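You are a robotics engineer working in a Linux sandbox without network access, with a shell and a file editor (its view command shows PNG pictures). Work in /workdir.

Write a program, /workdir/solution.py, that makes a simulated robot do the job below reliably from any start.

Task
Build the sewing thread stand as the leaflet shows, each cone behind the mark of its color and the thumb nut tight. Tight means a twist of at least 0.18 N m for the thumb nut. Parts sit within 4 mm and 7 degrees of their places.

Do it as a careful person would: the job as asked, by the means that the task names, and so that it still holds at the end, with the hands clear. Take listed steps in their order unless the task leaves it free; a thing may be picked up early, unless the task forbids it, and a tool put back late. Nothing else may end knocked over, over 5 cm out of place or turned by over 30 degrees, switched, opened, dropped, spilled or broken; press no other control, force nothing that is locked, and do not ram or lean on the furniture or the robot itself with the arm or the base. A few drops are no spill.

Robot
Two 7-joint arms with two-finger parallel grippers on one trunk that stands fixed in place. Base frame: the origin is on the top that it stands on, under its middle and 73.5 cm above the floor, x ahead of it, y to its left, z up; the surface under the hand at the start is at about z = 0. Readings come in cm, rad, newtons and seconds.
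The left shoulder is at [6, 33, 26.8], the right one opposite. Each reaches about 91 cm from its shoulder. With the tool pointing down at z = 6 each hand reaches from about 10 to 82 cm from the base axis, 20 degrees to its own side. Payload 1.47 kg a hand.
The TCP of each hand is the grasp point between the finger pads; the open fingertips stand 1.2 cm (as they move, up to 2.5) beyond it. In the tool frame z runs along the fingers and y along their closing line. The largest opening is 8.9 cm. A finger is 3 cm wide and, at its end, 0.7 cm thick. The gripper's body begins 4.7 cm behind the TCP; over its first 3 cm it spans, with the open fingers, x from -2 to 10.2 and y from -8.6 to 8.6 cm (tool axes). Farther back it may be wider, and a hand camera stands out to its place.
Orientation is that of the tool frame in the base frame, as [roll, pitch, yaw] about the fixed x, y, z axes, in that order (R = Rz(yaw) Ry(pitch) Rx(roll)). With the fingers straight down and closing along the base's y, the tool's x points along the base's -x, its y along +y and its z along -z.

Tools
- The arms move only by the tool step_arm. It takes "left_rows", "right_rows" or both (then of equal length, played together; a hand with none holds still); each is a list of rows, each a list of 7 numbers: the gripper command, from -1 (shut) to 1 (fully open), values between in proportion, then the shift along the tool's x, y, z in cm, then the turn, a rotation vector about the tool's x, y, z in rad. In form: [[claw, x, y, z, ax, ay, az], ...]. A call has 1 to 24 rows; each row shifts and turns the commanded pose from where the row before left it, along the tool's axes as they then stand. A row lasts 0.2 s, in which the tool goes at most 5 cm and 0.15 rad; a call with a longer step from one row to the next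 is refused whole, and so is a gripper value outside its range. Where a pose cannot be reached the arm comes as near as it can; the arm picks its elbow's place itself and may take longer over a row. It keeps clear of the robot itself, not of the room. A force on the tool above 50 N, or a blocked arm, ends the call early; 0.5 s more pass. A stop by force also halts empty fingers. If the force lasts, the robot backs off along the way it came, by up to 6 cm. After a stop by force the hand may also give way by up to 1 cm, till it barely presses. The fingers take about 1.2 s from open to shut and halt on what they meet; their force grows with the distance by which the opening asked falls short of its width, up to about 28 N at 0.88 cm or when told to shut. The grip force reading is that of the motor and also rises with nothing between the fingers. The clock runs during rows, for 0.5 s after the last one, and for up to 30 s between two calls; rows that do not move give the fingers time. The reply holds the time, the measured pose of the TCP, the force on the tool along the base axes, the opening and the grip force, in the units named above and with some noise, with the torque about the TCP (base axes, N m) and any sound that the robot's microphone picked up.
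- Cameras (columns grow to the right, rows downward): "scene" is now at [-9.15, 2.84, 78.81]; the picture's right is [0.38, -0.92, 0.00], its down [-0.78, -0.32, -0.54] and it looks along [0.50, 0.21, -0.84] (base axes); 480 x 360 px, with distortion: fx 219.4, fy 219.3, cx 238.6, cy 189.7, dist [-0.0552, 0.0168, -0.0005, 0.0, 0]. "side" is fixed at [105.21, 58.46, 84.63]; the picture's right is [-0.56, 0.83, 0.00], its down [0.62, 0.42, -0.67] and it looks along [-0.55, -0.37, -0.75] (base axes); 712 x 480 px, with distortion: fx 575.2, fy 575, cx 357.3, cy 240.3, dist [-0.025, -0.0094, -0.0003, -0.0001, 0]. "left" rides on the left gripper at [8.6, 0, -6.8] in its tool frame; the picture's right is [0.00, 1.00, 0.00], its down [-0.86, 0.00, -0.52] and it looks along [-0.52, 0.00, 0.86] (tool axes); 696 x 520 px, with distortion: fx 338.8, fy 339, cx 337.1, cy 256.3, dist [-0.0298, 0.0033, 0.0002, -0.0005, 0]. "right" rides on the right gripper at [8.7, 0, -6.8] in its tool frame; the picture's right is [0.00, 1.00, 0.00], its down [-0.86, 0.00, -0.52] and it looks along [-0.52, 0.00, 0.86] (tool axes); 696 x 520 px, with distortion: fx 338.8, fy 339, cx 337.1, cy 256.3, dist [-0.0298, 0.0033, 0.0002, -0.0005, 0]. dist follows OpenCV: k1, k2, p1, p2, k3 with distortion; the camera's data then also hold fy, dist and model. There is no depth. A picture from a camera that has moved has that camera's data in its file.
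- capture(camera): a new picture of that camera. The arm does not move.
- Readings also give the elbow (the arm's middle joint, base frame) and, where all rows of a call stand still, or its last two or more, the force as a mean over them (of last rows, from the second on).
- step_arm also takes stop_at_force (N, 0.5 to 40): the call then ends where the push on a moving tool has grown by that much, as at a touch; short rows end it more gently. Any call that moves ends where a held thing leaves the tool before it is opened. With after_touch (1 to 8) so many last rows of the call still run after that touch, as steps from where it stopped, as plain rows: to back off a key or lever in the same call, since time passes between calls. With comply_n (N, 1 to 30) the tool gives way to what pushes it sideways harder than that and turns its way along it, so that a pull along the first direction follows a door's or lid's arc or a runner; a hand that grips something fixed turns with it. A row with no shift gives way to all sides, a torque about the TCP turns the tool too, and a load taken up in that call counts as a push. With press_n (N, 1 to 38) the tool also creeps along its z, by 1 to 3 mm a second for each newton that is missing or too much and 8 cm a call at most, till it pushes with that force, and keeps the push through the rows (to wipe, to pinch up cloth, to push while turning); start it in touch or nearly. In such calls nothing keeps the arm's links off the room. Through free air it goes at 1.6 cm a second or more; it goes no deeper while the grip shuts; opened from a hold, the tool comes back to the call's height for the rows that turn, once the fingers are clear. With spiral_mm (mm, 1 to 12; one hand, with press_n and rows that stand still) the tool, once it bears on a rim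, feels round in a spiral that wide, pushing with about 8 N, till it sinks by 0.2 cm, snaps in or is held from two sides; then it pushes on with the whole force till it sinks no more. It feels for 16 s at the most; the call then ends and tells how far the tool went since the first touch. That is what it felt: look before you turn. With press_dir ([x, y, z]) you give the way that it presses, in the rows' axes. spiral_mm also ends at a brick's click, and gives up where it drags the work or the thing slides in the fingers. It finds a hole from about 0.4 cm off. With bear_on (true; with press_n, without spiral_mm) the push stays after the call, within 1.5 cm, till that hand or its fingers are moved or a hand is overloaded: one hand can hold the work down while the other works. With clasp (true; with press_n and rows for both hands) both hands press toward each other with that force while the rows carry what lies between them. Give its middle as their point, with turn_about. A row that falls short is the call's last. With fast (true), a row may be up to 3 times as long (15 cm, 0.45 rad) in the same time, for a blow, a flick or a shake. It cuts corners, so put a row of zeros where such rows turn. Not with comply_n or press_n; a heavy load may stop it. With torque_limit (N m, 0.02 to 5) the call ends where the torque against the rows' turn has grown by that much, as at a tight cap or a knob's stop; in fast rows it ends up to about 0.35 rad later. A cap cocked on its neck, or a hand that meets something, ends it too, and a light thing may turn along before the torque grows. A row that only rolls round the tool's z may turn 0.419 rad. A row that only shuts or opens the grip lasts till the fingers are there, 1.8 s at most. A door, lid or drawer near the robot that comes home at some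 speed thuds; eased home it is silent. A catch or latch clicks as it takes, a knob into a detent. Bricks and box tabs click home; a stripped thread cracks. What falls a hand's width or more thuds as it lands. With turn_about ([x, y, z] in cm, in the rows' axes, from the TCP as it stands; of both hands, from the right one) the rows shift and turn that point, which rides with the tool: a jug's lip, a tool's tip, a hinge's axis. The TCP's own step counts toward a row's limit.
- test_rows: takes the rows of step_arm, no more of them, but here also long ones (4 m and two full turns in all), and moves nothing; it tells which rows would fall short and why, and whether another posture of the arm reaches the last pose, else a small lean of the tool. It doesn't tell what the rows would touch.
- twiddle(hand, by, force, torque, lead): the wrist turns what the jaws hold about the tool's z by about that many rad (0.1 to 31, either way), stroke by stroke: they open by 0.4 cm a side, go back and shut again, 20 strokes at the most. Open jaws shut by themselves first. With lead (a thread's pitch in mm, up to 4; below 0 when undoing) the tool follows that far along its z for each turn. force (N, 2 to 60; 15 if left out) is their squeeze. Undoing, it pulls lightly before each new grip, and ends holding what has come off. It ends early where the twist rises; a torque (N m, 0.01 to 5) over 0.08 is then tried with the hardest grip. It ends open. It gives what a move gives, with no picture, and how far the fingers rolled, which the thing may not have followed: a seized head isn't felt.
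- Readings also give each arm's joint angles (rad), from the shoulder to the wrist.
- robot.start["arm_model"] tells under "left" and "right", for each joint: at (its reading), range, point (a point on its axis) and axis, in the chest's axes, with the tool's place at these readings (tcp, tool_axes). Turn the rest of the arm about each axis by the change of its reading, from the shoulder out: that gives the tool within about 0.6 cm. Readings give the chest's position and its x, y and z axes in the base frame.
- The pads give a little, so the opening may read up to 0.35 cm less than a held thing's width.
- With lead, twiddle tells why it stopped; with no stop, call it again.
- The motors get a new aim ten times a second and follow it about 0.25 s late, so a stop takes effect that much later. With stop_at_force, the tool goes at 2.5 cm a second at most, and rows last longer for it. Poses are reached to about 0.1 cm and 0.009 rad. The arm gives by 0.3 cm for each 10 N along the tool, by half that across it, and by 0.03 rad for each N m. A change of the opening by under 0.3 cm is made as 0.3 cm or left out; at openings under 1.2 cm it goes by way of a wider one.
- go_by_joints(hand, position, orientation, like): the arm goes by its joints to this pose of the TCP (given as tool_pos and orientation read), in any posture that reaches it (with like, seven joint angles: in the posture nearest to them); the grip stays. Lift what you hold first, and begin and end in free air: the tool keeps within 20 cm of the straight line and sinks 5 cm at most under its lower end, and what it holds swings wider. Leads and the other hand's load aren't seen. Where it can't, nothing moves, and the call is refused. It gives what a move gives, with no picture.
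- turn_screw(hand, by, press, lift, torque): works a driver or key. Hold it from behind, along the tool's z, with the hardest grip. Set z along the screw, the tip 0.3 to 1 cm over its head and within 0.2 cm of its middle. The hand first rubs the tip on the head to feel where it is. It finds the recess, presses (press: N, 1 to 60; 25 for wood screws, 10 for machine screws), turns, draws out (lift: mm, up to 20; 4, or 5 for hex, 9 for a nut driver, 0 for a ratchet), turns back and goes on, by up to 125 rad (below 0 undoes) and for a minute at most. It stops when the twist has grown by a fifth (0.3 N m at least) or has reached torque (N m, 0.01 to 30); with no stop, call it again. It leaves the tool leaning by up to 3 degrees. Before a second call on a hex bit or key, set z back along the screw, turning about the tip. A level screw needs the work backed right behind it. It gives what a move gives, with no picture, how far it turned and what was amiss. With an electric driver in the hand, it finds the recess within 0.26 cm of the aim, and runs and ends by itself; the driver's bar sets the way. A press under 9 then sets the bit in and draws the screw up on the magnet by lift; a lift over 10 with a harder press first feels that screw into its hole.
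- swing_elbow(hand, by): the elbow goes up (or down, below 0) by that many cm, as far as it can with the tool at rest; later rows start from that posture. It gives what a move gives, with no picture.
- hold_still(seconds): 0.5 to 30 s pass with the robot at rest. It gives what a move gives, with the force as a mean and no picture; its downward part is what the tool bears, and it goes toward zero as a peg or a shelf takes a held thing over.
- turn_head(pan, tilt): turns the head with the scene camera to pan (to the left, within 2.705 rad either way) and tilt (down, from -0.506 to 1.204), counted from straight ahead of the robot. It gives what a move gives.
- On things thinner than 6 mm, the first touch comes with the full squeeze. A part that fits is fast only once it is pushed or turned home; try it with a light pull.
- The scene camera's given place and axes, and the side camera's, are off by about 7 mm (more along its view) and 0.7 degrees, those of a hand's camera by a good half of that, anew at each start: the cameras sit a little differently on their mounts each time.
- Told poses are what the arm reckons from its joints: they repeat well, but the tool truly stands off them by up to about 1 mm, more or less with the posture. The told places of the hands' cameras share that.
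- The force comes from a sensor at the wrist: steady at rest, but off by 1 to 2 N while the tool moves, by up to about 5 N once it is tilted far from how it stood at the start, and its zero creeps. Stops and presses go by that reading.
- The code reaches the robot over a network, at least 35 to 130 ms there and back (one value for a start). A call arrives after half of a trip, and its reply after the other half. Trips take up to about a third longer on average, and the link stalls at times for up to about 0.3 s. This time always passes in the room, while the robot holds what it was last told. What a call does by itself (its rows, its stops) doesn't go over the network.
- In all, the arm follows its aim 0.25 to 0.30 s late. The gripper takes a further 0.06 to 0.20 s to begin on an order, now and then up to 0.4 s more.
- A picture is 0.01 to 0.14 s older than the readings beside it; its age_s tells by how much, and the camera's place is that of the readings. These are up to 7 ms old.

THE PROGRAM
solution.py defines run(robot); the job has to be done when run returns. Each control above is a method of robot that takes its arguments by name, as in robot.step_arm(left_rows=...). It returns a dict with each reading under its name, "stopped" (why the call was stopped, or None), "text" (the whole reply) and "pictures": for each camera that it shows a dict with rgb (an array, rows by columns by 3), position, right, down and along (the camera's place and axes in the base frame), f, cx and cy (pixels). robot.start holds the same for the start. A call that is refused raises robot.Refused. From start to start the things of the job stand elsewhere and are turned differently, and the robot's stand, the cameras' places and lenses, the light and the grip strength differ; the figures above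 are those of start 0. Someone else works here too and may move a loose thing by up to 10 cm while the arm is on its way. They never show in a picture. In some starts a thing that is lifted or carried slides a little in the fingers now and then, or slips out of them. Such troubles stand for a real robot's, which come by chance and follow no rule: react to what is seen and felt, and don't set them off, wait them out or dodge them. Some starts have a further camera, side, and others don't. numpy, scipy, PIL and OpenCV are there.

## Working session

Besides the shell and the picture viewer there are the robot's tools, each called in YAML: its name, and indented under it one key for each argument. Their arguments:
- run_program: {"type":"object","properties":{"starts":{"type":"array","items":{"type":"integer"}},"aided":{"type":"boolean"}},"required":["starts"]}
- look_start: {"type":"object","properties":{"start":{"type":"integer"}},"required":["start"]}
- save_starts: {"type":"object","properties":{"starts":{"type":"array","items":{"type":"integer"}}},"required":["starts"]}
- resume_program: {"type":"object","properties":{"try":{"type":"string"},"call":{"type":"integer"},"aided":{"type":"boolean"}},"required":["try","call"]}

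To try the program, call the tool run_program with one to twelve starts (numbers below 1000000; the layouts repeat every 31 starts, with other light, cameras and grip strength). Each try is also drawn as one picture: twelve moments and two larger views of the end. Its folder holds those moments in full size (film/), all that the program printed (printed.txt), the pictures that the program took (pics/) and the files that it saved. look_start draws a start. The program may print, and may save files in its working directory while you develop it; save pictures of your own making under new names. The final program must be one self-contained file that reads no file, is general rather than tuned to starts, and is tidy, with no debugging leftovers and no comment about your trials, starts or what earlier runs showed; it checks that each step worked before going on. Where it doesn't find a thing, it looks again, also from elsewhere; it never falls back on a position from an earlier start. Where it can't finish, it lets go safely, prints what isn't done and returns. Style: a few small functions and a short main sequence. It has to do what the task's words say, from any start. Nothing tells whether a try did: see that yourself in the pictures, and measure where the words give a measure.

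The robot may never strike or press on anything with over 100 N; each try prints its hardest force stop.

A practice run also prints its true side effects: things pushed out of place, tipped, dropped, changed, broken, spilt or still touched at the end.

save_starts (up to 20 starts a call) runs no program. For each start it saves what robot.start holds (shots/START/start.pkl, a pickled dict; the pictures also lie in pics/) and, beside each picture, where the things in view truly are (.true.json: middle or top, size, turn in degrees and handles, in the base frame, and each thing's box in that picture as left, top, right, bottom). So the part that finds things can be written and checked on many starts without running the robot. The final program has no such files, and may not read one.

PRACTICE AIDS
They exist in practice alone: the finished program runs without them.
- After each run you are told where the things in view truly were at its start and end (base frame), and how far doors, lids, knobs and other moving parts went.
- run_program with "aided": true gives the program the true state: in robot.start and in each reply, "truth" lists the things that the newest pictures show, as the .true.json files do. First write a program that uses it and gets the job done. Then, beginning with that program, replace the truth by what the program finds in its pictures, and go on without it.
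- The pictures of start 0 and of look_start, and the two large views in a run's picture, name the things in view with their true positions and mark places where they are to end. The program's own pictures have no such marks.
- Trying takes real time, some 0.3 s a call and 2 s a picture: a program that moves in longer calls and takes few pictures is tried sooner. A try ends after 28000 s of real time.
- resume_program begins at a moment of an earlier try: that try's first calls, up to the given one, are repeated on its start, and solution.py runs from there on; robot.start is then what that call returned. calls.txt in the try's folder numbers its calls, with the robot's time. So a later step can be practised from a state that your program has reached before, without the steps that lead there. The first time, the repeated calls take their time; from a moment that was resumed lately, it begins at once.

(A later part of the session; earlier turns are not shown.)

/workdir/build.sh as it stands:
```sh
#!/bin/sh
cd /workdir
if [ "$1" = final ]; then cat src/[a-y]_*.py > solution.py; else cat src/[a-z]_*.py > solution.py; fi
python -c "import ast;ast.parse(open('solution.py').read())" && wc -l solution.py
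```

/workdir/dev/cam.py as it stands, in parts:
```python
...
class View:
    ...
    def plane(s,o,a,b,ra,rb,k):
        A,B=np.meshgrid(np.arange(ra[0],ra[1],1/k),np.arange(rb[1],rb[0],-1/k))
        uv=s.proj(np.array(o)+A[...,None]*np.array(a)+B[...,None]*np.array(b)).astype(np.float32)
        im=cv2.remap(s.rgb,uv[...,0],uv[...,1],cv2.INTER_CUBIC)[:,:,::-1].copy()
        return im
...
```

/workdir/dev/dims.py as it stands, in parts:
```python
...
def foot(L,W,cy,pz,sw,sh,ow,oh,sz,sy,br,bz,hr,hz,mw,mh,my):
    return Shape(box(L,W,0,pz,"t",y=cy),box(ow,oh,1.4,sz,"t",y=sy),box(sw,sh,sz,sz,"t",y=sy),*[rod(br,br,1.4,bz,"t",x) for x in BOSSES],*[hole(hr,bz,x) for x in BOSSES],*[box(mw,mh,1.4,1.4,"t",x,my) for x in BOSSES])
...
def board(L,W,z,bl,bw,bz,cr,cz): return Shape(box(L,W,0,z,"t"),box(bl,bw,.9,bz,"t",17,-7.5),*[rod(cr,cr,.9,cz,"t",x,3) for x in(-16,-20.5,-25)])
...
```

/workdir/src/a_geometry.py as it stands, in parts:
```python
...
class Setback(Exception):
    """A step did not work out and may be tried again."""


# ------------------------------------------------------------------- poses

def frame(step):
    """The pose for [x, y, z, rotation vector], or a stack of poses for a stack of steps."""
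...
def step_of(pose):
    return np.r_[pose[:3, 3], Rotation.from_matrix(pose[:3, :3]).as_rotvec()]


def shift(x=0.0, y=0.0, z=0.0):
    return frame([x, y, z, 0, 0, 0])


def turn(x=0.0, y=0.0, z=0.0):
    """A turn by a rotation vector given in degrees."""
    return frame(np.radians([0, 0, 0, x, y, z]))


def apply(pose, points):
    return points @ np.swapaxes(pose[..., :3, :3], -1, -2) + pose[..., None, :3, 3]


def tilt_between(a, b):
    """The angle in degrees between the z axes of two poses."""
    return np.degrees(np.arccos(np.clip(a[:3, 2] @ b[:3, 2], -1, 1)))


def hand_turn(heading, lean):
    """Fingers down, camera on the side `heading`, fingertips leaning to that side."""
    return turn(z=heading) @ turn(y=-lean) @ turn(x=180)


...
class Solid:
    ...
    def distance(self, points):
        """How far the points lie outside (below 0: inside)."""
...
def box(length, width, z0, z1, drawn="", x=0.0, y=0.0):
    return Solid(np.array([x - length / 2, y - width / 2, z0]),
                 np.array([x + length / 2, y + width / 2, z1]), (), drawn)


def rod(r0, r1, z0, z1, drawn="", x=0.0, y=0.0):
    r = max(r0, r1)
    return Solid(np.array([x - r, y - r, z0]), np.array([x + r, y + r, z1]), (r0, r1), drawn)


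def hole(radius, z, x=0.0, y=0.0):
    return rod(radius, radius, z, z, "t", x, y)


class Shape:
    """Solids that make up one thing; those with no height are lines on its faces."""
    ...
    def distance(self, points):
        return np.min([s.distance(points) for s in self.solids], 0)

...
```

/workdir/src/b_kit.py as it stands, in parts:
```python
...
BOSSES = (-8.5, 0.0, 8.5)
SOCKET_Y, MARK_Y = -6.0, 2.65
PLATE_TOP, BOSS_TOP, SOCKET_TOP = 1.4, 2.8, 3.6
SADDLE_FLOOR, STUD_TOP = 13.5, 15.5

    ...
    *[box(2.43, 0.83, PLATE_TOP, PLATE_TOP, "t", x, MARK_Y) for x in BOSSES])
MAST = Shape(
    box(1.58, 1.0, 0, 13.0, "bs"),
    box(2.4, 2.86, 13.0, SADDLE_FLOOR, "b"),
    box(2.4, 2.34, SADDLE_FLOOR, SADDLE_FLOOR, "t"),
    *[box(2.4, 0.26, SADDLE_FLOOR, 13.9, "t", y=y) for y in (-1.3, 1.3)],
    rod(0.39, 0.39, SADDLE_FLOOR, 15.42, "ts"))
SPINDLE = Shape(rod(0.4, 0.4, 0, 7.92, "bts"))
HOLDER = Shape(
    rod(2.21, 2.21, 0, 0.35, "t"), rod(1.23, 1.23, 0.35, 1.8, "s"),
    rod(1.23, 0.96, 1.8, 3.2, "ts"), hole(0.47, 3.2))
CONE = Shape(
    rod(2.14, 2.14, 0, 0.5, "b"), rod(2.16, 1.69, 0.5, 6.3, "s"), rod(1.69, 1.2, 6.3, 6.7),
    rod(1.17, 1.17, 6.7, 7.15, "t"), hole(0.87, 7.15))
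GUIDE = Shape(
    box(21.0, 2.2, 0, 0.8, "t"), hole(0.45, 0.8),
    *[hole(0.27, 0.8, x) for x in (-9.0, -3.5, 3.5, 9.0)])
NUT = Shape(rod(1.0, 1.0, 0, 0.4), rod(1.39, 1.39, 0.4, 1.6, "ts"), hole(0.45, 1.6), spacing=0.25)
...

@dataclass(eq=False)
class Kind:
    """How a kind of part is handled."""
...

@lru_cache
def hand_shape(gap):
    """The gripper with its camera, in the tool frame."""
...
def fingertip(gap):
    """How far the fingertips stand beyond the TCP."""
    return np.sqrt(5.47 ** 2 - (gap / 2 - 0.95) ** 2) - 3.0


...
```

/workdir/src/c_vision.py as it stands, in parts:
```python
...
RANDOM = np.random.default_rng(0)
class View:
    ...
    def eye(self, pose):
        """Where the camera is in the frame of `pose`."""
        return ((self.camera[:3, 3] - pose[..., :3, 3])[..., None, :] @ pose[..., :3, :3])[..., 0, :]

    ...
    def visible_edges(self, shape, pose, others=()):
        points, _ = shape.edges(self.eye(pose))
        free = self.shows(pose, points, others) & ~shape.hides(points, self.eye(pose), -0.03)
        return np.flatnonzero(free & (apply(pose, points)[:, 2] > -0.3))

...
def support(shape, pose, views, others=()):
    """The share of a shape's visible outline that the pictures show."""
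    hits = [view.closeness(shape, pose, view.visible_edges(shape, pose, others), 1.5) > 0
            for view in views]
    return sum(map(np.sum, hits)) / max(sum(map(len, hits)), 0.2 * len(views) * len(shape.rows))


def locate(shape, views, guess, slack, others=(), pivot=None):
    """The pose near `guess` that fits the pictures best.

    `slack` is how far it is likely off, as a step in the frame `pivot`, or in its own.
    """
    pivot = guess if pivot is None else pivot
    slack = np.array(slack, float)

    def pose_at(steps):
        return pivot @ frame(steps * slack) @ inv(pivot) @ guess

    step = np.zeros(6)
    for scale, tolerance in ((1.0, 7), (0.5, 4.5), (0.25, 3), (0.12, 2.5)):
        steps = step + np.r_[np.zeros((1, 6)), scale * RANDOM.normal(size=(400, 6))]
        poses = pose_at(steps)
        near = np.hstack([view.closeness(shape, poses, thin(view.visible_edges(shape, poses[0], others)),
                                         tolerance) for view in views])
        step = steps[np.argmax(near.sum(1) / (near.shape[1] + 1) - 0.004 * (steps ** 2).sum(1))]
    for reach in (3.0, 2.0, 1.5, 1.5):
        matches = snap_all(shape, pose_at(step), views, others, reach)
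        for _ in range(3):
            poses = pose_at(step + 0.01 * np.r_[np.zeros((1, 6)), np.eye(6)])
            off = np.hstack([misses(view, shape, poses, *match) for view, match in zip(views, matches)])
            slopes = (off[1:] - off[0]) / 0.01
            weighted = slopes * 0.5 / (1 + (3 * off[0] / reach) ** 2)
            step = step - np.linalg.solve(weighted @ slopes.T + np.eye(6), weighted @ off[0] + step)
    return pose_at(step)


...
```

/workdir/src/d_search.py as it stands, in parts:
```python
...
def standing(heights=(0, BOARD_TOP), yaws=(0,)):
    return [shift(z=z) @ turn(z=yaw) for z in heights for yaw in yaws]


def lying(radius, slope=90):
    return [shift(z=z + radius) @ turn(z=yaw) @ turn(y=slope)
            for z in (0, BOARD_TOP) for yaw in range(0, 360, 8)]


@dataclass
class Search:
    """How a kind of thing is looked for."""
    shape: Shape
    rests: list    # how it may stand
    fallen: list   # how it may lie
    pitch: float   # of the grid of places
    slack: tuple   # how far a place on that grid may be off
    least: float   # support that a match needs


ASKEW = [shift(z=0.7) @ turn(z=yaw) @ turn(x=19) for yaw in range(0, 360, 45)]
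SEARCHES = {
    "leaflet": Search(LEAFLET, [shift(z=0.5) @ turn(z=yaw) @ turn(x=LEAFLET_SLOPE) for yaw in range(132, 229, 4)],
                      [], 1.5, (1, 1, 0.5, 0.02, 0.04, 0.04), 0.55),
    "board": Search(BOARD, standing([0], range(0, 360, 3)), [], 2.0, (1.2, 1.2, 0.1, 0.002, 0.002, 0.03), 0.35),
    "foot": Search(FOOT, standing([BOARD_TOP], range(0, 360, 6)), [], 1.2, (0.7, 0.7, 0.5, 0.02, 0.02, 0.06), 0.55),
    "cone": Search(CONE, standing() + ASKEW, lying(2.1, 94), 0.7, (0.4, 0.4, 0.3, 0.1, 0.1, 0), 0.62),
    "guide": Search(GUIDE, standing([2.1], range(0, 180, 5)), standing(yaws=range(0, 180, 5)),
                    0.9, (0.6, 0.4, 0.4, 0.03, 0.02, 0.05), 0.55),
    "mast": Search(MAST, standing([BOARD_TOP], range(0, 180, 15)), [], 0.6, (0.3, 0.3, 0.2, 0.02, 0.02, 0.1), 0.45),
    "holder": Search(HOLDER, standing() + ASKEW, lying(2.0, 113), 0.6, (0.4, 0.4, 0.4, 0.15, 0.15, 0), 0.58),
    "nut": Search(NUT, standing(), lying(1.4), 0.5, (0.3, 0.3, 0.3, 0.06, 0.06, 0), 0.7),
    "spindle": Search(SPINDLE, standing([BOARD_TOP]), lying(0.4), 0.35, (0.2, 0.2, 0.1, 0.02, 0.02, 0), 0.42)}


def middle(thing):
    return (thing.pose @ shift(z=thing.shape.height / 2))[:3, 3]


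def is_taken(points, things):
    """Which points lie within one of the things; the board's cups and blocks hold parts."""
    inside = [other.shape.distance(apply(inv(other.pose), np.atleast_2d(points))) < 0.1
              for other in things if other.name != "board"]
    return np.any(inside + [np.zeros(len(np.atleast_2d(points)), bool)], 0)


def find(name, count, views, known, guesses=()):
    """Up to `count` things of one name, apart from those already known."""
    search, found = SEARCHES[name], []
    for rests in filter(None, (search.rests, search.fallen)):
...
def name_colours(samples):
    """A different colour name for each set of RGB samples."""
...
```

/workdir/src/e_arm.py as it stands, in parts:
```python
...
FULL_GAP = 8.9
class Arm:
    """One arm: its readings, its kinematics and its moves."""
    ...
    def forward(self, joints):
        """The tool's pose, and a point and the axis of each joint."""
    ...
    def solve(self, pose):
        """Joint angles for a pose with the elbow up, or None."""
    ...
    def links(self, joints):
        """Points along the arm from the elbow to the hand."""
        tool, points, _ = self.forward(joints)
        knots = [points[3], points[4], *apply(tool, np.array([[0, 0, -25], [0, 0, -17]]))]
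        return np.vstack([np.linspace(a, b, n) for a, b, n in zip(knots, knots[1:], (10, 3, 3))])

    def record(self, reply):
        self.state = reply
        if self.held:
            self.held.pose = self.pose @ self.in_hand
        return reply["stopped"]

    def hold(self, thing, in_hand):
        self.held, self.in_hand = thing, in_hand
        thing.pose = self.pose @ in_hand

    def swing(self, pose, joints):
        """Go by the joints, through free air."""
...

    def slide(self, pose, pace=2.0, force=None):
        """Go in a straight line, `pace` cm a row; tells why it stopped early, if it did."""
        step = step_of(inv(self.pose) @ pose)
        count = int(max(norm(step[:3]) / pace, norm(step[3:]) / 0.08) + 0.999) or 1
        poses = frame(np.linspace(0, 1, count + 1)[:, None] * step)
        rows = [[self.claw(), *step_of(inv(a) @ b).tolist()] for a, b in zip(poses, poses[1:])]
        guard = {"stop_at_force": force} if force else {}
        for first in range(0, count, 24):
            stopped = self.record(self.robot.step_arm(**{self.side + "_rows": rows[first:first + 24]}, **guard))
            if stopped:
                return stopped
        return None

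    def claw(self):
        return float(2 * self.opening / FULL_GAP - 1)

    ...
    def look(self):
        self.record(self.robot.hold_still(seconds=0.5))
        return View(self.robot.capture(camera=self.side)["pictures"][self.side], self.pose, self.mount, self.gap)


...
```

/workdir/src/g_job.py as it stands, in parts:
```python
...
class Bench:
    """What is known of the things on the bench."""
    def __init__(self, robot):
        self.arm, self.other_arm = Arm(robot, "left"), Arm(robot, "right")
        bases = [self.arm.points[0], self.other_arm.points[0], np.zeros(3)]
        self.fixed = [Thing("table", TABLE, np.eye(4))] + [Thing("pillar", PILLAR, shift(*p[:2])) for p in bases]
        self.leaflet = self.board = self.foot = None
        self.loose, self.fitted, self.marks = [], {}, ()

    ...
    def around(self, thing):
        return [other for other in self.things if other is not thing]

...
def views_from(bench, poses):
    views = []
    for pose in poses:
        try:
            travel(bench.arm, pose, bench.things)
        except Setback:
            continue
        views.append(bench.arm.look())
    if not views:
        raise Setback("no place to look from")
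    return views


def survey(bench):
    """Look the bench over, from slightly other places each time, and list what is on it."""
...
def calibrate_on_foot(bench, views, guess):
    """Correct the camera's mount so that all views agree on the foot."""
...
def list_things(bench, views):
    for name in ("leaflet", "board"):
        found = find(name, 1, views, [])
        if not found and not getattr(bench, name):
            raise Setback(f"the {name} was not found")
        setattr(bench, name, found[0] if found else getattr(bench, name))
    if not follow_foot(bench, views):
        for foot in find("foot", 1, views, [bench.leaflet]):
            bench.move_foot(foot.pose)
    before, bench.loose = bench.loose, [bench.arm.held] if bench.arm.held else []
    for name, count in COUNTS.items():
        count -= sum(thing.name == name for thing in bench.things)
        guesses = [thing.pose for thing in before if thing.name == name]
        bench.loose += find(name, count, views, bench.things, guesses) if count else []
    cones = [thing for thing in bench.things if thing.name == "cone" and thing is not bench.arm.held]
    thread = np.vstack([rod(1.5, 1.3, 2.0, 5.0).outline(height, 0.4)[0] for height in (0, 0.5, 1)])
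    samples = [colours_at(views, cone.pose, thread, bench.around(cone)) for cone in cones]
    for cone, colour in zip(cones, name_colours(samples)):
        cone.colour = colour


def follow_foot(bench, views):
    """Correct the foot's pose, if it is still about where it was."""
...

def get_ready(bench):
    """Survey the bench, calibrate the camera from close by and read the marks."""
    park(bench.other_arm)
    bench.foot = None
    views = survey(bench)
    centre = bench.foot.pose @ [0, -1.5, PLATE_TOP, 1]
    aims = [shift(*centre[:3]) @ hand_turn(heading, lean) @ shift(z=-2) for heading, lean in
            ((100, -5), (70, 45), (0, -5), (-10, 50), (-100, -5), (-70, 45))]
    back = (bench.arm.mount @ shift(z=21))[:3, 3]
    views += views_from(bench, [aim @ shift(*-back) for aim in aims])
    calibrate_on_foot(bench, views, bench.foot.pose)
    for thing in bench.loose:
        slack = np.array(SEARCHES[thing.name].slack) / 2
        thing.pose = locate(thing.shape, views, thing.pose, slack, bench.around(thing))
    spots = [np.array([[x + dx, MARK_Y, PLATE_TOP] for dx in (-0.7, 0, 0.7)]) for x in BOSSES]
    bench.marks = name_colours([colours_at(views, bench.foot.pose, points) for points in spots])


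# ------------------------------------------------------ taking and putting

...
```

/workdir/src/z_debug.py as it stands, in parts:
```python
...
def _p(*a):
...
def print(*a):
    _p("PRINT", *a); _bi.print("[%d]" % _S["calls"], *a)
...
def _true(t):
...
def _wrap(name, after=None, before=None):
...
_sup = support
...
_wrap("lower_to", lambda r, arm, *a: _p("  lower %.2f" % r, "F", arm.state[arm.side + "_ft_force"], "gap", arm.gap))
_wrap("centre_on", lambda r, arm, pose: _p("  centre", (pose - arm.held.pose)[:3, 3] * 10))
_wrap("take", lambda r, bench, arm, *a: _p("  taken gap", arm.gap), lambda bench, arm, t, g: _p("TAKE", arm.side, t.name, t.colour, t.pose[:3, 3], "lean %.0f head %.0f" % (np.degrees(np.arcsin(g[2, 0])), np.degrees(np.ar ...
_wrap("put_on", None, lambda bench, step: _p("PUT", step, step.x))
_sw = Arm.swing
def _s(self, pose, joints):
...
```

```bash
cd /workdir && cp -r src /tmp/src_v1 && python - <<'E'
import re
def sub(f,a,b):
    s=open(f).read(); assert a in s,(f,a); open(f,'w').write(s.replace(a,b))
def between(f,a,b,new):
    s=open(f).read(); i=s.index(a); j=s.index(b,i) if b else len(s); open(f,'w').write(s[:i]+new+s[j:])
k='src/b_kit.py'
between(k,'MAST = Shape(','SPINDLE =','''MAST = Shape(
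    box(1.58, 1.08, 0, 12.95, "bs"),
    box(2.35, 2.86, 12.95, SADDLE_FLOOR, "b"),
    box(2.35, 2.36, SADDLE_FLOOR, SADDLE_FLOOR, "t"),
    *[box(2.35, 0.25, SADDLE_FLOOR, 13.9, "t", y=y) for y in (-1.305, 1.305)],
    rod(0.39, 0.39, SADDLE_FLOOR, 15.4, "ts"))
''')
between(k,'HOLDER = Shape(','GUIDE =','''HOLDER = Shape(
    rod(2.2, 2.2, 0, 0.42, "t"), rod(1.25, 1.25, 0.42, 1.8, "s"),
    rod(1.25, 0.95, 1.8, 3.25, "ts"), hole(0.485, 3.25))
CONE = Shape(
    rod(2.18, 2.18, 0, 0.5, "b"), rod(2.2, 1.71, 0.5, 6.49, "ts"), rod(1.7, 1.16, 6.49, 6.84),
    rod(1.155, 1.155, 6.84, 7.24, "bt"), hole(0.89, 7.24))
''')
between(k,'@dataclass(eq=False)\nclass Kind','@lru_cache','''@dataclass
class Grip:
    """A way to hold a part."""
    width: float         # between the fingers
    tips: float          # height of the fingertips over the part's underside
    leans: tuple         # of the hand against the part's axis, the best first
    bite: float = None   # for a part on its side: how far the fingertips reach past its axis
    heading: float = 0   # of the hand round that axis
    along: float = 0     # how far from that axis it is gripped


@dataclass
class Kind:
    """How a kind of part is handled."""
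    symmetry: int        # it looks the same after a turn by this many degrees
    depth: float         # how far it sinks into or over what takes it
    play: float          # it is home when it stops less than this over its place
    grips: list
    drop_tilts: tuple    # tilts at which it can be set down on the board


SIDEWAYS = (70, 80, -60, -70, 60, 90, -50, -80)
KINDS = {
    "mast": Kind(180, 2.2, 0.4, [
        Grip(2.9, 11.9, (0, 15, 30, -15)),
        Grip(1.1, 8.0, SIDEWAYS, 0.8), Grip(1.6, 8.0, SIDEWAYS, 0.7, heading=90)], ()),
    "spindle": Kind(15, 1.4, 0.4, [
        Grip(0.8, 5.0, (15, 25, 5, 35, 45, -15)), Grip(0.8, 4.0, SIDEWAYS, 0.1)], ()),
    "holder": Kind(15, 6.6, 0.4, [
        Grip(2.45, 0.7, (25, 35, 15, 45, 55, 0, -15)), Grip(2.45, 1.1, (25, 45, 0, -20)),
        Grip(2.45, 0.7, (90, 80, 100, -70, -90), 0.6)], (0, 35, -35)),
    "cone": Kind(15, 6.1, 0.4, [
        Grip(3.8, 3.2, (20, 30, 10, 0, 40, -15, 50)), Grip(3.7, 4.2, (20, 0, 40)),
        Grip(3.9, 2.8, SIDEWAYS, 1.4)], (0,)),
    "guide": Kind(180, 2.0, 0.26, [
        Grip(2.2, -0.3, (10, 0, 20, -10), along=3.2), Grip(2.2, 0.25, (0, 10), along=3.2)], (0,)),
    "nut": Kind(15, 0.5, 0.26, [
        Grip(2.75, 0.4, (0, 10, -10, 20, -20, 30, 45)),
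        Grip(2.75, 0.0, (70, 80, -60, -70), 1.0)], (0, 25, -25))}


''')
sub(k,'SADDLE_FLOOR, STUD_TOP = 13.5, 15.5','SADDLE_FLOOR = 13.5')
sub('src/a_geometry.py','''    """A step did not work out and may be tried again."""
''','''    """A step did not work out and may be tried again."""


class Lost(Setback):
    """A thing is not where it was thought to be."""
''')
sub('src/a_geometry.py','''def hand_turn(''','''def upright(pose, like):
    """A slightly leaning pose, with its z axis set along that of `like`."""
    return pose @ frame([0, 0, 0, *np.cross([0, 0, 1], like[:3, 2] @ pose[:3, :3])])


def hand_turn(''')
e='src/e_arm.py'
between(e,'    def record(','    def hold(','''    def record(self, reply):
        """Take in a call's readings; tells why the call was stopped, if it was."""
        self.state = reply
        if self.held and self.gap < 0.4:
            name, self.held = self.held.name, None
            raise Lost(f"the {name} slipped out")
        if self.held:
            self.held.pose = self.pose @ self.in_hand
        return reply["stopped"]

''')
between(e,'    def slide(','    def claw(','''    def follow(self, poses, force=None):
        """Go through the poses, one to a row; tells why it stopped early, if it did."""
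        rows = [[self.claw(), *step_of(inv(a) @ b).tolist()] for a, b in zip([self.pose, *poses], poses)]
        guard = {"stop_at_force": force} if force else {}
        for first in range(0, len(rows), 24):
            stopped = self.record(self.robot.step_arm(**{self.side + "_rows": rows[first:first + 24]}, **guard))
            if stopped:
                return stopped
        return None

    def slide(self, pose, pace=2.0, force=None):
        """Go in a straight line, `pace` cm a row."""
        return self.follow(line(self.pose, pose, pace)[1:], force)

    def carry(self, joints):
        """Go gently along the way that the joints would take to these angles."""
        way = [self.forward(between)[0] for between in np.linspace(self.joints, joints, 13)]
        count = sum(len(line(a, b, 0.25, 0.01)) for a, b in zip(way, way[1:])) // 10 + 1
        if self.follow([self.forward(between)[0] for between in np.linspace(self.joints, joints, count + 1)[1:]]):
            raise Setback(f"the {self.side} arm was stopped on its way")

''')
s=open(e).read()+'''def line(start, end, spacing, angle=0.08):
    """Poses in a straight line from `start` to `end`, at most `spacing` and `angle` apart."""
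    step = step_of(inv(start) @ end)
    count = int(max(norm(step[:3]) / spacing, norm(step[3:]) / angle)) + 1
    return list(start @ frame(np.linspace(0, 1, count + 1)[:, None] * step))


'''
open(e,'w').write(s)
E
cat > src/f_plan.py <<'E'
# ----------------------------------------------------------------- planning

def crowding(points, margins, obstacles):
    """Near 0 in free space; infinite where a point is nearer to a thing than its margin."""
    total, margins = 0.0, np.broadcast_to(margins, len(points))
    for thing in obstacles:
        local = apply(inv(thing.pose), points)
        near = thing.shape.bounds.distance(local) < 4 * margins
        room = np.min(thing.shape.distance(local[near]) / margins[near], initial=4.0)
        if room < 1:
            return np.inf
        total += room ** -2 - 1 / 16
    return total


def swept(poses, skin):
    return np.vstack([apply(pose, skin) for pose in poses])


def hand_crowding(poses, gap, obstacles):
    skin = hand_shape(round(gap, 1)).skin
    margins = np.interp(skin[:, 2], [-8, -1.5], [0.8, 0.2])
    return crowding(swept(poses, skin), np.tile(margins, len(poses)), obstacles)


def strain(arm, pose, obstacles):
    """How awkward a pose is for the arm; infinite if it is out of reach or blocked."""
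    joints = arm.solve(pose)
    if joints is None:
        return np.inf
    to_limit = np.abs(arm.limits - joints[:, None]).min(1)
    awkward = np.exp(-4 * to_limit).sum() + np.exp(-6 * abs(joints[5])) + np.exp(4 * (0.45 - joints[3]))
    return awkward + abs(joints[2]) + 0.3 * crowding(arm.links(joints), 6.0, obstacles)


def grasp_pose(grip, lean):
    """The tool's pose in the part's frame."""
    cos, sin = np.cos(np.radians(lean)), np.sin(np.radians(abs(lean)))
    past_axis = 1.1 * min(abs(lean) / 45, 1) * cos + 0.4 * sin if grip.bite is None else grip.bite - 1.5 * abs(cos)
    tips = shift(np.sign(lean) * past_axis - grip.along, 0, grip.tips + 1.5 * sin)
    return turn(z=grip.heading) @ tips @ hand_turn(0, lean) @ shift(z=-fingertip(grip.width))


def backed_off(pose):
    return shift(z=3.5) @ pose @ shift(z=-6.5)


def hovering(pose, depth, side):
    """Above and beside a place, so that the camera sees it past the held part."""
    across = pose[:3, 1]
    ahead = np.cross([0, 0, 1], across)
    return shift(*(3.5 * side * across - 4.0 * ahead + [0, 0, depth + 2.0])) @ pose


def turns_of(thing):
    """The turns about its axis that leave a part looking the same."""
    return [turn(z=angle) for angle in range(0, 360, KINDS[thing.name].symmetry)]


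def best_of(arm, options, gap, obstacles):
    """Of options (result, the tool's way), the one with most room and ease, and its cost.

    A little chance among equals lets a second try differ from the first.
    """
    costs = [hand_crowding([pose for leg in zip(way, way[1:]) for pose in line(*leg, 2.5)], gap, obstacles)
             if np.isfinite(hand_crowding(way[-1:], gap, obstacles)) else np.inf for _, way in options]
    costs = costs + RANDOM.uniform(0, 0.15, len(costs))
    best = None, np.inf
    for k in np.argsort(costs):
        cost = costs[k]
        for pose in options[k][1][::-1]:
            cost += strain(arm, pose, obstacles) / len(options[k][1]) if cost < best[1] else 0
        if cost < best[1]:
            best = options[k][0], cost
    return best


def plan_take(arm, thing, grasp, width, obstacles):
    """The turn about the part's axis with which to apply a grasp, and its cost."""
    options = []
    for heading in turns_of(thing):
        tool = thing.pose @ heading @ grasp
        options.append((heading, [backed_off(tool), tool, shift(z=3.0) @ tool, tool]))
    return best_of(arm, options, width + 2.0, obstacles)


def plan_put(arm, thing, grasp, width, place, turns, obstacles):
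    """The turn with which to put a part at `place` and the tool's pose to look from, and the cost."""
    options, depth = [], KINDS[thing.name].depth
    for heading, side in product(turns, (1, -1)):
        tool = place @ heading @ grasp
        hover, over = hovering(tool, depth, side), shift(z=depth + 1.0) @ tool
        if np.isfinite(crowding(swept(line(hover, over, 2.0) @ inv(grasp), thing.shape.skin), 0.5, obstacles)):
            options.append(((heading, hover), [hover, over, tool, backed_off(tool), tool]))
    return best_of(arm, options, width + 1.4, obstacles)


@dataclass
class Plan:
    """How a part is taken: the grip, the turn about the part's axis and the tool's pose after it."""
    grip: Grip
    heading: np.ndarray
    grasp: np.ndarray


def plan_carry(arm, thing, place, turns, obstacles):
    """A plan with which the arm can both take the thing and put it at `place`, or None."""
    best, least = None, np.inf
    others = [other for other in obstacles if other is not thing]
    ways = [(grip, grasp_pose(grip, lean)) for grip in KINDS[thing.name].grips for lean in grip.leans]
    for rank, (grip, grasp) in enumerate(ways):
        if least < 0.25 * rank + 0.6:
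            break
        heading, cost = plan_take(arm, thing, grasp, grip.width, others)
        if cost < least:
            cost += 0.25 * rank + plan_put(arm, thing, grasp, grip.width, place, turns, others)[1]
        if cost < least:
            best, least = Plan(grip, heading, grasp), cost
    return best


def carried_skin(arm):
    """Points on the hand and what it holds, in the tool frame."""
    load = [apply(arm.in_hand, arm.held.shape.skin)] if arm.held else []
    return np.vstack([hand_shape(round(arm.gap, 1)).skin[::2], *load])


def way_is_clear(arm, start, end, margin, obstacles):
    """Whether hand, load and arm pass everything when the joints go from `start` to `end`."""
    skin = carried_skin(arm)
    return all(np.isfinite(crowding(apply(arm.forward(joints)[0], skin), margin, obstacles)
                           + crowding(arm.links(joints), 5.5, obstacles))
               for joints in np.linspace(start, end, 4 + int(25 * np.abs(end - start).max()))[1:])


def plan_route(arm, goal, obstacles):
    """Stops (pose, joints) that lead up, over everything and down to `goal`."""
    def over(pose, joints, height):
        rise = max(0, height - apply(pose, carried_skin(arm))[:, 2].min())
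        outward = (pose[:3, 3] - arm.points[0])[:2]
        to_mid_reach = outward / norm(outward) * np.sign(45 - norm(outward))
        for high in (shift(*pull * to_mid_reach, rise) @ pose for pull in (0, 6, 12, 18)):
            high_joints = arm.solve(high)
            if high_joints is not None and way_is_clear(arm, joints, high_joints, 0.35, obstacles):
                return high, high_joints
        return None

    last = goal, arm.solve(goal)
    for height in (10.5, 14, 20, 27, 33)[0 if arm.held else 2:] if last[1] is not None else ():
        first, second = over(arm.pose, arm.joints, height), over(*last, height)
        if first and second and way_is_clear(arm, first[1], second[1], 1.2, obstacles):
            return [first, second, last]
    raise Setback("no clear way for the arm")


def travel(arm, goal, obstacles):
    def is_far(pose):
        return norm(step_of(inv(arm.pose) @ pose) * [1, 1, 1, 20, 20, 20]) > 1.0

    for pose, joints in plan_route(arm, goal, [thing for thing in obstacles if thing is not arm.held]):
        if arm.held and is_far(pose):
            arm.carry(joints)
        if is_far(pose):
            arm.swing(pose, joints)


E
python - <<'E'
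s=open('/workdir/src/g_job.py').read()
head=s[:s.index('# ------------------------------------------------------ taking and putting')]
head=head.replace('''        try:
            travel(bench.arm, pose, bench.things)
        except Setback:
            continue
''','''        try:
            travel(bench.arm, pose, bench.things)
        except Lost:
            raise
        except Setback:
            continue
''')
head=head.replace('''    before, bench.loose = bench.loose''','''    for step, thing in reversed(list(bench.fitted.items())):
        if is_gone(bench, step, views):
            bench.loose.append(bench.fitted.pop(step))
    before, bench.loose = bench.loose''')
head=head[:head.index('    centre = bench.foot.pose @ [0, -1.5')]+'''    views += views_from(bench, round_the_foot(bench, 21))
'''+head[head.index('    calibrate_on_foot(bench, views, bench.foot.pose)'):]
head=head.replace('''def get_ready(bench):''','''def round_the_foot(bench, distance):
    """Poses of the tool from which its camera sees the foot from all sides."""
    centre = shift(*(bench.foot.pose @ shift(0, -1.5, PLATE_TOP))[:3, 3])
    back = shift(*-(bench.arm.mount @ shift(z=distance))[:3, 3] - [0, 0, 2])
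    return [centre @ hand_turn(heading, lean) @ back for heading, lean in
            ((100, -5), (70, 45), (0, -5), (-10, 50), (-100, -5), (-70, 45))]


def get_ready(bench):''')
open('/workdir/src/g_bench.py','w').write(head)
E
rm src/g_job.py
cat > src/h_handle.py <<'E'
# ------------------------------------------------------ taking and putting

def sight(bench, view, thing, slack):
    """Correct a thing's pose from a close view; tells whether it is there."""
    others = bench.around(thing)
    slack = np.array(slack) * [1, 1, 1, 1, 1, KINDS[thing.name].symmetry == 180]
    pose = locate(thing.shape, [view], thing.pose, slack, others)
    found = support(thing.shape, pose, [view], others) > 0.8 * SEARCHES[thing.name].least
    if found:
        thing.pose = pose
    return found


def reach_for(bench, thing, grasp, width):
    """Bring the open fingers round a thing, looking at it before and on arrival."""
    arm = bench.arm
    arm.grip(width + 2.0)
    travel(arm, backed_off(thing.pose @ grasp), bench.things)
    if not sight(bench, arm.look(), thing, (0.25, 0.25, 0.12, 0.02, 0.02, 0.02)):
        raise Lost(f"the {thing.name} is no longer where it was")
    goal = thing.pose @ grasp
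    if arm.slide(goal, pace=0.5, force=8) or norm((arm.pose - goal)[:3, 3]) > 0.4:
        raise Setback(f"the hand did not get to the {thing.name}")
    if not sight(bench, arm.look(), thing, (0.12, 0.12, 0.08, 0.01, 0.01, 0.02)):
        raise Lost(f"the {thing.name} is not between the fingers")


def take(bench, thing, plan):
    arm = bench.arm
    thing.pose = bench.taken_from = thing.pose @ plan.heading
    reach_for(bench, thing, plan.grasp, plan.grip.width)
    if plan.grip.bite is not None and plan.grip.bite < 0.3:
        arm.slide(shift(z=-0.5) @ arm.pose, pace=0.1, force=3)
    arm.grip(0)
    if abs(arm.gap - plan.grip.width) > 0.45:
        raise Setback(f"the fingers did not close on the {thing.name}")
    arm.hold(thing, between_pads(inv(arm.pose) @ thing.pose, inv(plan.grasp)))
    lift_clear(bench)


def between_pads(seen, planned):
    """Flat pads keep of a part's offset from the planned grasp only what lies in their plane."""
    return frame(step_of(seen @ inv(planned)) * [1, 0, 1, 0, 1, 0]) @ planned


def lift_clear(bench):
    """Lift the held part straight up till it is clear of everything."""
    arm, thing = bench.arm, bench.arm.held
    for rise in np.arange(1.0, 12.0):
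        if np.isfinite(crowding(apply(shift(z=rise) @ thing.pose, thing.shape.skin), 1.0, bench.around(thing))):
            break
    if arm.slide(shift(z=rise + 0.5) @ arm.pose, pace=0.6, force=15):
        raise Setback(f"the {thing.name} did not come up")


def check_grip(bench, view):
    """Measure how the part now sits in the fingers; it may have slid."""
    arm, thing = bench.arm, bench.arm.held
    others, pads = bench.around(thing), arm.pose @ shift(z=fingertip(arm.gap) - 0.8)
    fits = []
    for slack, doubt in (((0.04, 0.02, 0.04, 0.004, 0.008, 0.004), 0.0),
                         ((0.2, 0.03, 0.3, 0.005, 0.06, 0.005), 0.08),
                         ((0.5, 0.03, 0.8, 0.005, 0.2, 0.005), 0.12)):
        pose = locate(thing.shape, [view], thing.pose, slack, others, pads)
        fits.append((support(thing.shape, pose, [view], others) - doubt, pose))
    quality, pose = max(fits, key=lambda fit: fit[0])
    if quality < 0.7 * SEARCHES[thing.name].least:
        raise Setback(f"the {thing.name} is not seen in the hand")
    arm.hold(thing, inv(arm.pose) @ pose)


def centre_on(arm, pose):
    """Bring the held part to a pose, its underside as exactly as the arm can."""
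    if arm.slide(pose @ inv(arm.in_hand), pace=0.5, force=6):
        raise Setback(f"the {arm.held.name} bumped into something")
    for _ in range(3):
        error = (pose - arm.held.pose)[:2, 3]
        if norm(error) < 0.04:
            break
        arm.slide(shift(*0.7 * error) @ arm.pose)


def height_over(arm, pose):
    return (arm.held.pose - pose)[2, 3]


def lower_to(arm, pose, pace, force):
    """Lower the held part till it touches; tells how far it stays above `pose`."""
    arm.slide(shift(*(pose - arm.held.pose)[:3, 3] - [0, 0, 0.35]) @ arm.pose, pace, force)
    return height_over(arm, pose)


def let_go(arm):
    """Open the fingers and draw the hand back."""
    arm.held = None
    arm.grip(min(FULL_GAP, arm.gap + 1.4))
    if arm.slide(backed_off(arm.pose), pace=0.5, force=10):
        raise Setback("the hand caught on something")


def hover_by(bench, place, turns):
    """Carry the held part to beside a place; gives the turn to put it there with."""
    arm, thing = bench.arm, bench.arm.held
    plan, _ = plan_put(arm, thing, inv(arm.in_hand), arm.gap, place, turns, bench.around(thing))
    if plan is None:
        raise Setback(f"no way to put the {thing.name} down")
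    heading, hover = plan
    travel(arm, hover, bench.things)
    return heading


def set_down(bench, spot, turns):
    arm = bench.arm
    place = spot @ hover_by(bench, spot, turns)
    check_grip(bench, arm.look())
    centre_on(arm, shift(z=KINDS[arm.held.name].depth + 1.0) @ place)
    lower_to(arm, place, 0.25, 4)
    let_go(arm)


def free_spots(bench, thing, away_from):
    """Places on the board for a thing: roomy and near ones first."""
    spots = [bench.board.pose @ shift(x, y, BOARD_TOP) for x in range(-30, 31, 3) for y in range(-8, 9, 2)]
    points = np.array([spot[:3, 3] for spot in spots])
    room = np.min([other.shape.distance(apply(inv(other.pose), points + [0, 0, 9 if other is bench.board else 0.7]))
                   for other in bench.around(thing) if other.name != "table"], 0)
    merit = room.clip(None, 8) + 0.3 * norm(points - away_from.pose[:3, 3], axis=1).clip(None, 14) \
        - 0.05 * norm(points - thing.pose[:3, 3], axis=1)
    return [spots[k] for k in np.argsort(-merit) if room[k] > 3.5]


def set_aside(bench, thing, away_from):
    """Stand a thing on a free spot of the board."""
    for tilt, spot in product(KINDS[thing.name].drop_tilts, free_spots(bench, thing, away_from)[:7:3]):
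        turns = [heading @ resting(thing.shape, turn(y=tilt)) for heading in turns_of(thing)]
        plan = plan_carry(bench.arm, thing, spot, turns, bench.things)
        if plan:
            take(bench, thing, plan)
            return set_down(bench, spot, turns)
    raise Setback(f"the {thing.name} cannot be reached")


E
cat > src/i_steps.py <<'E'
# -------------------------------------------------------------------- steps

THREAD_PITCH, TIGHT = 1.25, 0.25
HOPS = [np.zeros(6)] * 2 + [np.array([r * np.sin(a), r * np.cos(a), 0, 0, 0, 0.025 * np.sin(3 * a)])
                            for r, n in ((0.13, 6), (0.26, 10)) for a in np.arange(n) * 2.4]


@dataclass(eq=False)
class Step:
    """A part of the stand and its place on the foot, or on the part of an earlier step."""
    name: str
    place: np.ndarray
    onto: "Step" = None
    colour: str = ""

    def __str__(self):
        return f"{self.colour} {self.name}".strip()


def leaflet_steps(marks):
    """The parts in the leaflet's order; of three alike, the middle one first."""
    mast = Step("mast", shift(0, SOCKET_Y, PLATE_TOP))
    spindles = {marks[k]: Step("spindle", shift(BOSSES[k], 0, PLATE_TOP)) for k in (1, 0, 2)}
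    holders = [Step("holder", shift(z=1.4), spindle) for spindle in spindles.values()]
    cones = [Step("cone", shift(z=1.9), spindle, colour) for colour, spindle in spindles.items()]
    guide = Step("guide", shift(z=SADDLE_FLOOR), mast)
    return [mast, *spindles.values(), *holders, *cones, guide, Step("nut", shift(z=1.5), guide)]


def place_of(bench, step, above=0.0):
    """The part's pose at its place, or on its way there; mast and spindles stand loose and may lean."""
    base = bench.fitted.get(step.onto, bench.foot)
    return upright(base.pose @ step.place @ shift(z=above), bench.foot.pose)


def is_seated(bench, step, pose):
    place = place_of(bench, step)
    offset = (inv(place) @ pose)[:3, 3]
    screwed_down = 0.7 * (step.name == "nut")
    return norm(offset[:2]) < 0.35 and -0.35 - screwed_down < offset[2] < 0.35 and tilt_between(pose, place) < 7


def is_gone(bench, step, views):
    """Whether the views show that a fitted part is no longer in its place."""
    thing = bench.fitted[step]
    others = bench.around(thing)
    if not is_in_sight(thing.shape, thing.pose, views, others):
        return False
    pose = locate(thing.shape, views, thing.pose, (0.1, 0.1, 0.1, 0.02, 0.02, 0), others)
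    return support(thing.shape, pose, views, others) < 0.5 * SEARCHES[thing.name].least \
        or not is_seated(bench, step, pose)


def choose(bench, step):
    """A loose part for this step and a plan to take it; what is in the way is set aside first."""
    place = place_of(bench, step)
    for _ in range(4):
        parts = [thing for thing in bench.loose if (thing.name, thing.colour) == (step.name, step.colour)]
        if not parts:
            raise Lost(f"no {step} was found")
        for part in sorted(parts, key=lambda thing: norm((thing.pose - place)[:3, 3])):
            plan = plan_carry(bench.arm, part, place, turns_of(part), bench.things)
            if plan:
                return part, plan
        make_room(bench, part, place)
        survey(bench)
    raise Setback(f"the {step} cannot be reached")


def make_room(bench, part, place):
    """Set aside a neighbour that is in the hand's way, or else the part itself."""
    movable = [thing for thing in bench.loose if KINDS[thing.name].drop_tilts and thing is not part]
    for neighbour in sorted(movable, key=lambda thing: norm(middle(thing) - middle(part)))[:2]:
        if plan_carry(bench.arm, part, place, turns_of(part), bench.around(neighbour)):
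            return set_aside(bench, neighbour, part)
    return set_aside(bench, part, part)


def take_aim(bench, step):
    """Look at the held part and at what it goes on; tells whether that was seen."""
    view, post = bench.arm.look(), bench.fitted.get(step.onto)
    check_grip(bench, view)
    foot_seen = step.name not in ("guide", "nut") and follow_foot(bench, [view])
    if not post:
        return foot_seen
    wobble = (0.1, 0.1, 0.05, 0.01, 0.01, 0.03) if post.name == "guide" else (0.04, 0.04, 0.01, 0.025, 0.025, 0.05)
    return sight(bench, view, post, wobble)


def seat(bench, step, heading):
    """Thread the held part in and lower it home; where it lands on a rim, look again and hop aside."""
    arm, kind = bench.arm, KINDS[step.name]
    centre_on(arm, place_of(bench, step, kind.depth + 1.0) @ heading)
    for hop in HOPS:
        entry = place_of(bench, step, kind.depth) @ heading @ frame(hop)
        place = place_of(bench, step) @ heading @ frame(hop / 2)
        if height_over(arm, entry) > -0.24:
            centre_on(arm, shift(z=0.35) @ entry)
            lower_to(arm, shift(z=-0.4) @ entry, 0.12, 4)
        else:
            centre_on(arm, shift(z=height_over(arm, place)) @ place)
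        if height_over(arm, entry) < -0.24 and lower_to(arm, place, 0.25, 6) < kind.play:
            return
        arm.slide(shift(z=0.45) @ arm.pose)
        take_aim(bench, step)
    raise Setback(f"the {step} did not go in")


def fit(bench, step):
    """Fit a part to the stand and see that it sits in its place."""
    arm = bench.arm
    if arm.held and (arm.held.name, arm.held.colour) != (step.name, step.colour):
        set_down(bench, bench.taken_from, turns_of(arm.held))
    if not arm.held:
        take(bench, *choose(bench, step))
    thing = arm.held
    heading = hover_by(bench, place_of(bench, step), turns_of(thing))
    if not take_aim(bench, step):
        raise Lost(f"the place of the {step} is not seen")
    seat(bench, step, heading)
    let_go(arm)
    if not (sight(bench, arm.look(), thing, (0.1, 0.1, 0.1, 0.04, 0.04, 0.03)) and is_seated(bench, step, thing.pose)):
        raise Lost(f"the {step} does not sit in its place")
    bench.loose.remove(thing)
    bench.fitted[step] = thing


def tighten(bench, step):
    """Turn the thumb nut down till it is tight on the guide arm."""
    arm, nut, grip = bench.arm, bench.fitted[step], KINDS["nut"].grips[0]
    nut.pose, grasp = upright(nut.pose, bench.foot.pose), grasp_pose(grip, 0)
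    heading, _ = plan_take(arm, nut, grasp, grip.width, bench.around(nut))
    if heading is None:
        raise Setback("the thumb nut cannot be reached from above")
    reach_for(bench, nut, heading @ grasp, grip.width)
    arm.slide(upright(nut.pose, bench.foot.pose) @ heading @ grasp, pace=0.3, force=8)
    for _ in range(4):
        arm.record(arm.robot.twiddle(hand=arm.side, by=31, lead=THREAD_PITCH, torque=TIGHT))
        if "rose to the torque" in arm.state["text"]:
            break
    else:
        raise Setback("the thumb nut does not get tight")
    let_go(arm)
    if not sight(bench, arm.look(), nut, (0.15, 0.15, 0.6, 0.02, 0.02, 0)):
        raise Lost("the thumb nut is not seen on the stand")
    if (inv(bench.fitted[step.onto].pose) @ nut.pose)[2, 3] > GUIDE.height + 0.35:
        raise Setback("the thumb nut is not down on the guide arm")


def inspect(bench):
    """Look the finished stand over."""
    views = views_from(bench, round_the_foot(bench, 36)[::2])
    if not follow_foot(bench, views) or any(is_gone(bench, step, views) for step in bench.fitted):
        raise Lost("a part has left its place")


def build(bench):
    """Do what is still to do, in the leaflet's order."""
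    if not bench.steps:
        bench.steps = leaflet_steps(get_ready(bench))
    for step in bench.steps:
        if step not in bench.fitted:
            fit(bench, step)
    tighten(bench, bench.steps[-1])
    inspect(bench)


def recover(bench, setback):
    """After a setback: get the hand clear and, where needed, look everything over again."""
    arm = bench.arm
    if arm.held:
        lift_clear(bench)
    elif np.isinf(hand_crowding([arm.pose], FULL_GAP, bench.things)):
        let_go(arm)
    if bench.steps and (isinstance(setback, Lost) or not arm.held):
        survey(bench)


def give_up(bench):
    """Put down what the hand holds, get it clear and say what is not done."""
    try:
        if bench.arm.held:
            set_down(bench, bench.taken_from, turns_of(bench.arm.held))
        bench.arm.slide(shift(z=8) @ bench.arm.pose, pace=0.5, force=10)
    except Setback as setback:
        print(f"The hand is not clear: {setback}.")
    missing = [f"the {step} is not fitted" for step in bench.steps if step not in bench.fitted]
    print("Not done:", "; ".join(missing + ["the stand is not known to be tight and whole."]))


def run(robot):
    bench, setback = Bench(robot), None
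    for _ in range(MOST_SETBACKS):
        try:
            if setback:
                recover(bench, setback)
            build(bench)
            print("The thread stand is built and its thumb nut is tight.")
            return
        except Setback as error:
            setback = error
            print(f"Setback: {error}.")
    give_up(bench)


MOST_SETBACKS = 8
E
python - <<'E'
def sub(f,a,b):
    s=open(f).read(); assert a in s,(f,a); open(f,'w').write(s.replace(a,b))
g='/workdir/src/g_bench.py'
sub(g,'self.loose, self.fitted, self.marks = [], {}, ()','self.loose, self.fitted, self.steps, self.taken_from = [], {}, [], None')
sub(g,'    bench.marks = name_colours(','    return name_colours(')
sub(g,'"""Survey the bench, calibrate the camera from close by and read the marks."""','"""Survey the bench and calibrate the camera from close by; gives the marks\' colours."""')
sub(g,"for step, thing in reversed(list(bench.fitted.items())):","for step in reversed(list(bench.fitted)):")
sub('/workdir/src/c_vision.py','''def locate(''','''def is_in_sight(shape, pose, views, others):
    """Whether enough of a shape is in view to tell if it is there."""
    return np.mean([len(view.visible_edges(shape, pose, others)) for view in views]) > 0.2 * len(shape.rows)


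def locate(''')
d='/workdir/src/d_search.py'
sub(d,'''def lying(radius, slope=90):
    return [shift(z=z + radius) @ turn(z=yaw) @ turn(y=slope)
            for z in (0, BOARD_TOP) for yaw in range(0, 360, 8)]
''','''def resting(shape, tilt):
    """A tilted shape, lifted to rest on the level of its frame."""
    return shift(z=-apply(tilt, shape.skin)[:, 2].min()) @ tilt


def lying(shape, *tilts):
    return [pose @ resting(shape, tilt) for pose in standing(yaws=range(0, 360, 8)) for tilt in tilts]
''')
sub(d,'lying(2.1, 94)','lying(CONE, turn(y=94.7))'); sub(d,'lying(2.0, 113)','lying(HOLDER, turn(y=114))'); sub(d,'lying(1.4)','lying(NUT, turn(y=90))'); sub(d,'lying(0.4)','lying(SPINDLE, turn(y=90))')
sub(d,'range(0, 180, 15)), [], 0.6','range(0, 180, 15)),\n                   lying(MAST, turn(y=87.2), turn(y=86) @ turn(z=90)), 0.6')
z='/workdir/src/z_debug.py'
s=open(z).read()
i=s.index('_wrap("take"'); j=s.index('_sw = Arm.swing')
s=s[:i]+'''_wrap("take", lambda r, bench, *a: _p("  taken gap", bench.arm.gap), lambda bench, t, p: _p("TAKE left", t.name, t.colour, t.pose[:3, 3], "tilt %.0f lean %.0f head %.0f" % (tilt_between(t.pose, np.eye(4)), np.degrees(np.arctan2(p.grasp[2, 0], -p.grasp[2, 2])), np.degrees(np.arctan2(*(t.pose @ p.heading @ p.grasp)[[1, 0], 0])))))
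_wrap("hover_by", None, lambda bench, place, turns: _p("PUT", bench.arm.held.name, place[:3, 3]))
_wrap("check_grip", lambda r, bench, view: _p("  grip v%d" % view.n, "sup %.2f" % _sup(bench.arm.held.shape, bench.arm.held.pose, [view], bench.around(bench.arm.held)), "moved", step_of(inv(_S["was"]) @ bench.arm.held.pose) * [10, 10, 10, 57, 57, 57], _true(bench.arm.held)), lambda bench, view: _S.update(was=bench.arm.held.pose))
_wrap("is_gone", lambda r, bench, step, views: r and _p("  GONE", step, _S["sup"]))
_ca = Arm.carry
def _c(self, joints):
    _ca(self, joints); e = step_of(inv(self.pose) @ self.forward(joints)[0])
    if norm(e[:3]) > .6 or np.abs(self.joints - joints).max() > .4: _p("   carry off", e, self.joints - joints)
Arm.carry = _c
'''+s[j:]
s=s.replace('''_wrap("centre_on", lambda r, arm, pose: _p("  centre", (pose - arm.held.pose)[:3, 3] * 10))''','''_wrap("centre_on", lambda r, arm, pose: _p("  centre", (pose - arm.held.pose)[:3, 3] * 10, _S["calls"] - _S["c0"]), lambda arm, pose: _S.update(c0=_S["calls"]))''')
open(z,'w').write(s)
E
cd /workdir; ./build.sh; python -m pyflakes solution.py 2>&1 | head; cat dev/t3.py
```

```text
1462 solution.py
python3.13: No module named pyflakes
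exec(open('/workdir/dev/off.py').read())
from lay import things as truth
import types
def world(s):
    T=truth(s); st=pickle.load(open(f'shots/{s}/start.pkl','rb')); g=lambda n:[t for t in T if n in t['name']]
    b=[t for t in g('parts board')][0]; by=(b['yaw']+90)%180-90; B=shift(*b['centre'][:2])@turn(z=by)
    f=g('foot')[0]; fy={6:-104,8:177,11:-71,15:-96,28:-136,29:104}.get(s%31,by); F=shift(*f['centre'][:2],.9)@turn(z=fy)@shift(y=2.07)
    l=(g('leaflet') or [dict(centre=[51,-8.4],yaw=179)])[0]; L=shift(*l['centre'][:2])@turn(z=(l['yaw']+90)%180+90)@shift(y=-9.65,z=.3)@turn(x=LEAFLET_SLOPE)
    W=[Thing('table',TABLE,np.eye(4)),Thing('board',BOARD,B),Thing('foot',FOOT,F),Thing('leaflet',LEAFLET,L)]+[Thing('pillar',PILLAR,shift(x,y)) for x,y in((6,33),(6,-33),(0,0))]
    for n,k in (('mast','mast'),('spindle','spindle'),('holder','holder'),('mini','cone'),('guide','guide'),('nut','nut')):
        for t in g(n):
            sh=KINDS[k].shape; R=turn(z=by)
            if t['tilt']>5:
                c=(inv(B)@[*t['centre'],1])[:2]; a=(0 if c[0]>0 else 180) if abs(c[0])-38>abs(c[1])-11.75 else (90 if c[1]>0 else -90); R=turn(z=by+a)@turn(y=t['tilt'])
            W.append(Thing(k,sh,shift(*t['centre'])@R@shift(z=-sh.height/2),t['name'].split()[0]))
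    r=types.SimpleNamespace(start=st)
    return W,Arm(r,'left'),Arm(r,'right'),F
if __name__=='__main__':
  for s in eval(sys.argv[1]):
    W,A,Rr,F=world(s); t0=time.time(); o=''
    for k,places in (('mast',[shift(0,-6,1.4)]),('spindle',[shift(x,0,1.4) for x in(0,8.5,-8.5)]),('holder',[shift(x,0,2.8) for x in(0,8.5,-8.5)]),('cone',[shift(x,0,3.3) for x in(0,8.5,-8.5)]),('guide',[shift(0,-6,14.9)]),('nut',[shift(0,-6,16.4)])):
        P=[t for t in W if t.name==k]
        if k=='cone': P.sort(key=lambda t:['yellow','red','blue'].index(t.colour))
        if k=='spindle': P.sort(key=lambda t:-t.pose[0,3])
        o+=' '+k[0].upper()
        for t,p in zip(P,places):
            g=plan_carry(A,t,F@p,W)
            if g is None: o+=' NONE(%.0f,%.0f)'%tuple(t.pose[:2,3])
            else: o+=' %d'%round(np.degrees(np.arcsin(g[2,0])))
            t.pose=F@p
    print(s,o,'%.0fs'%(time.time()-t0),flush=True)
```

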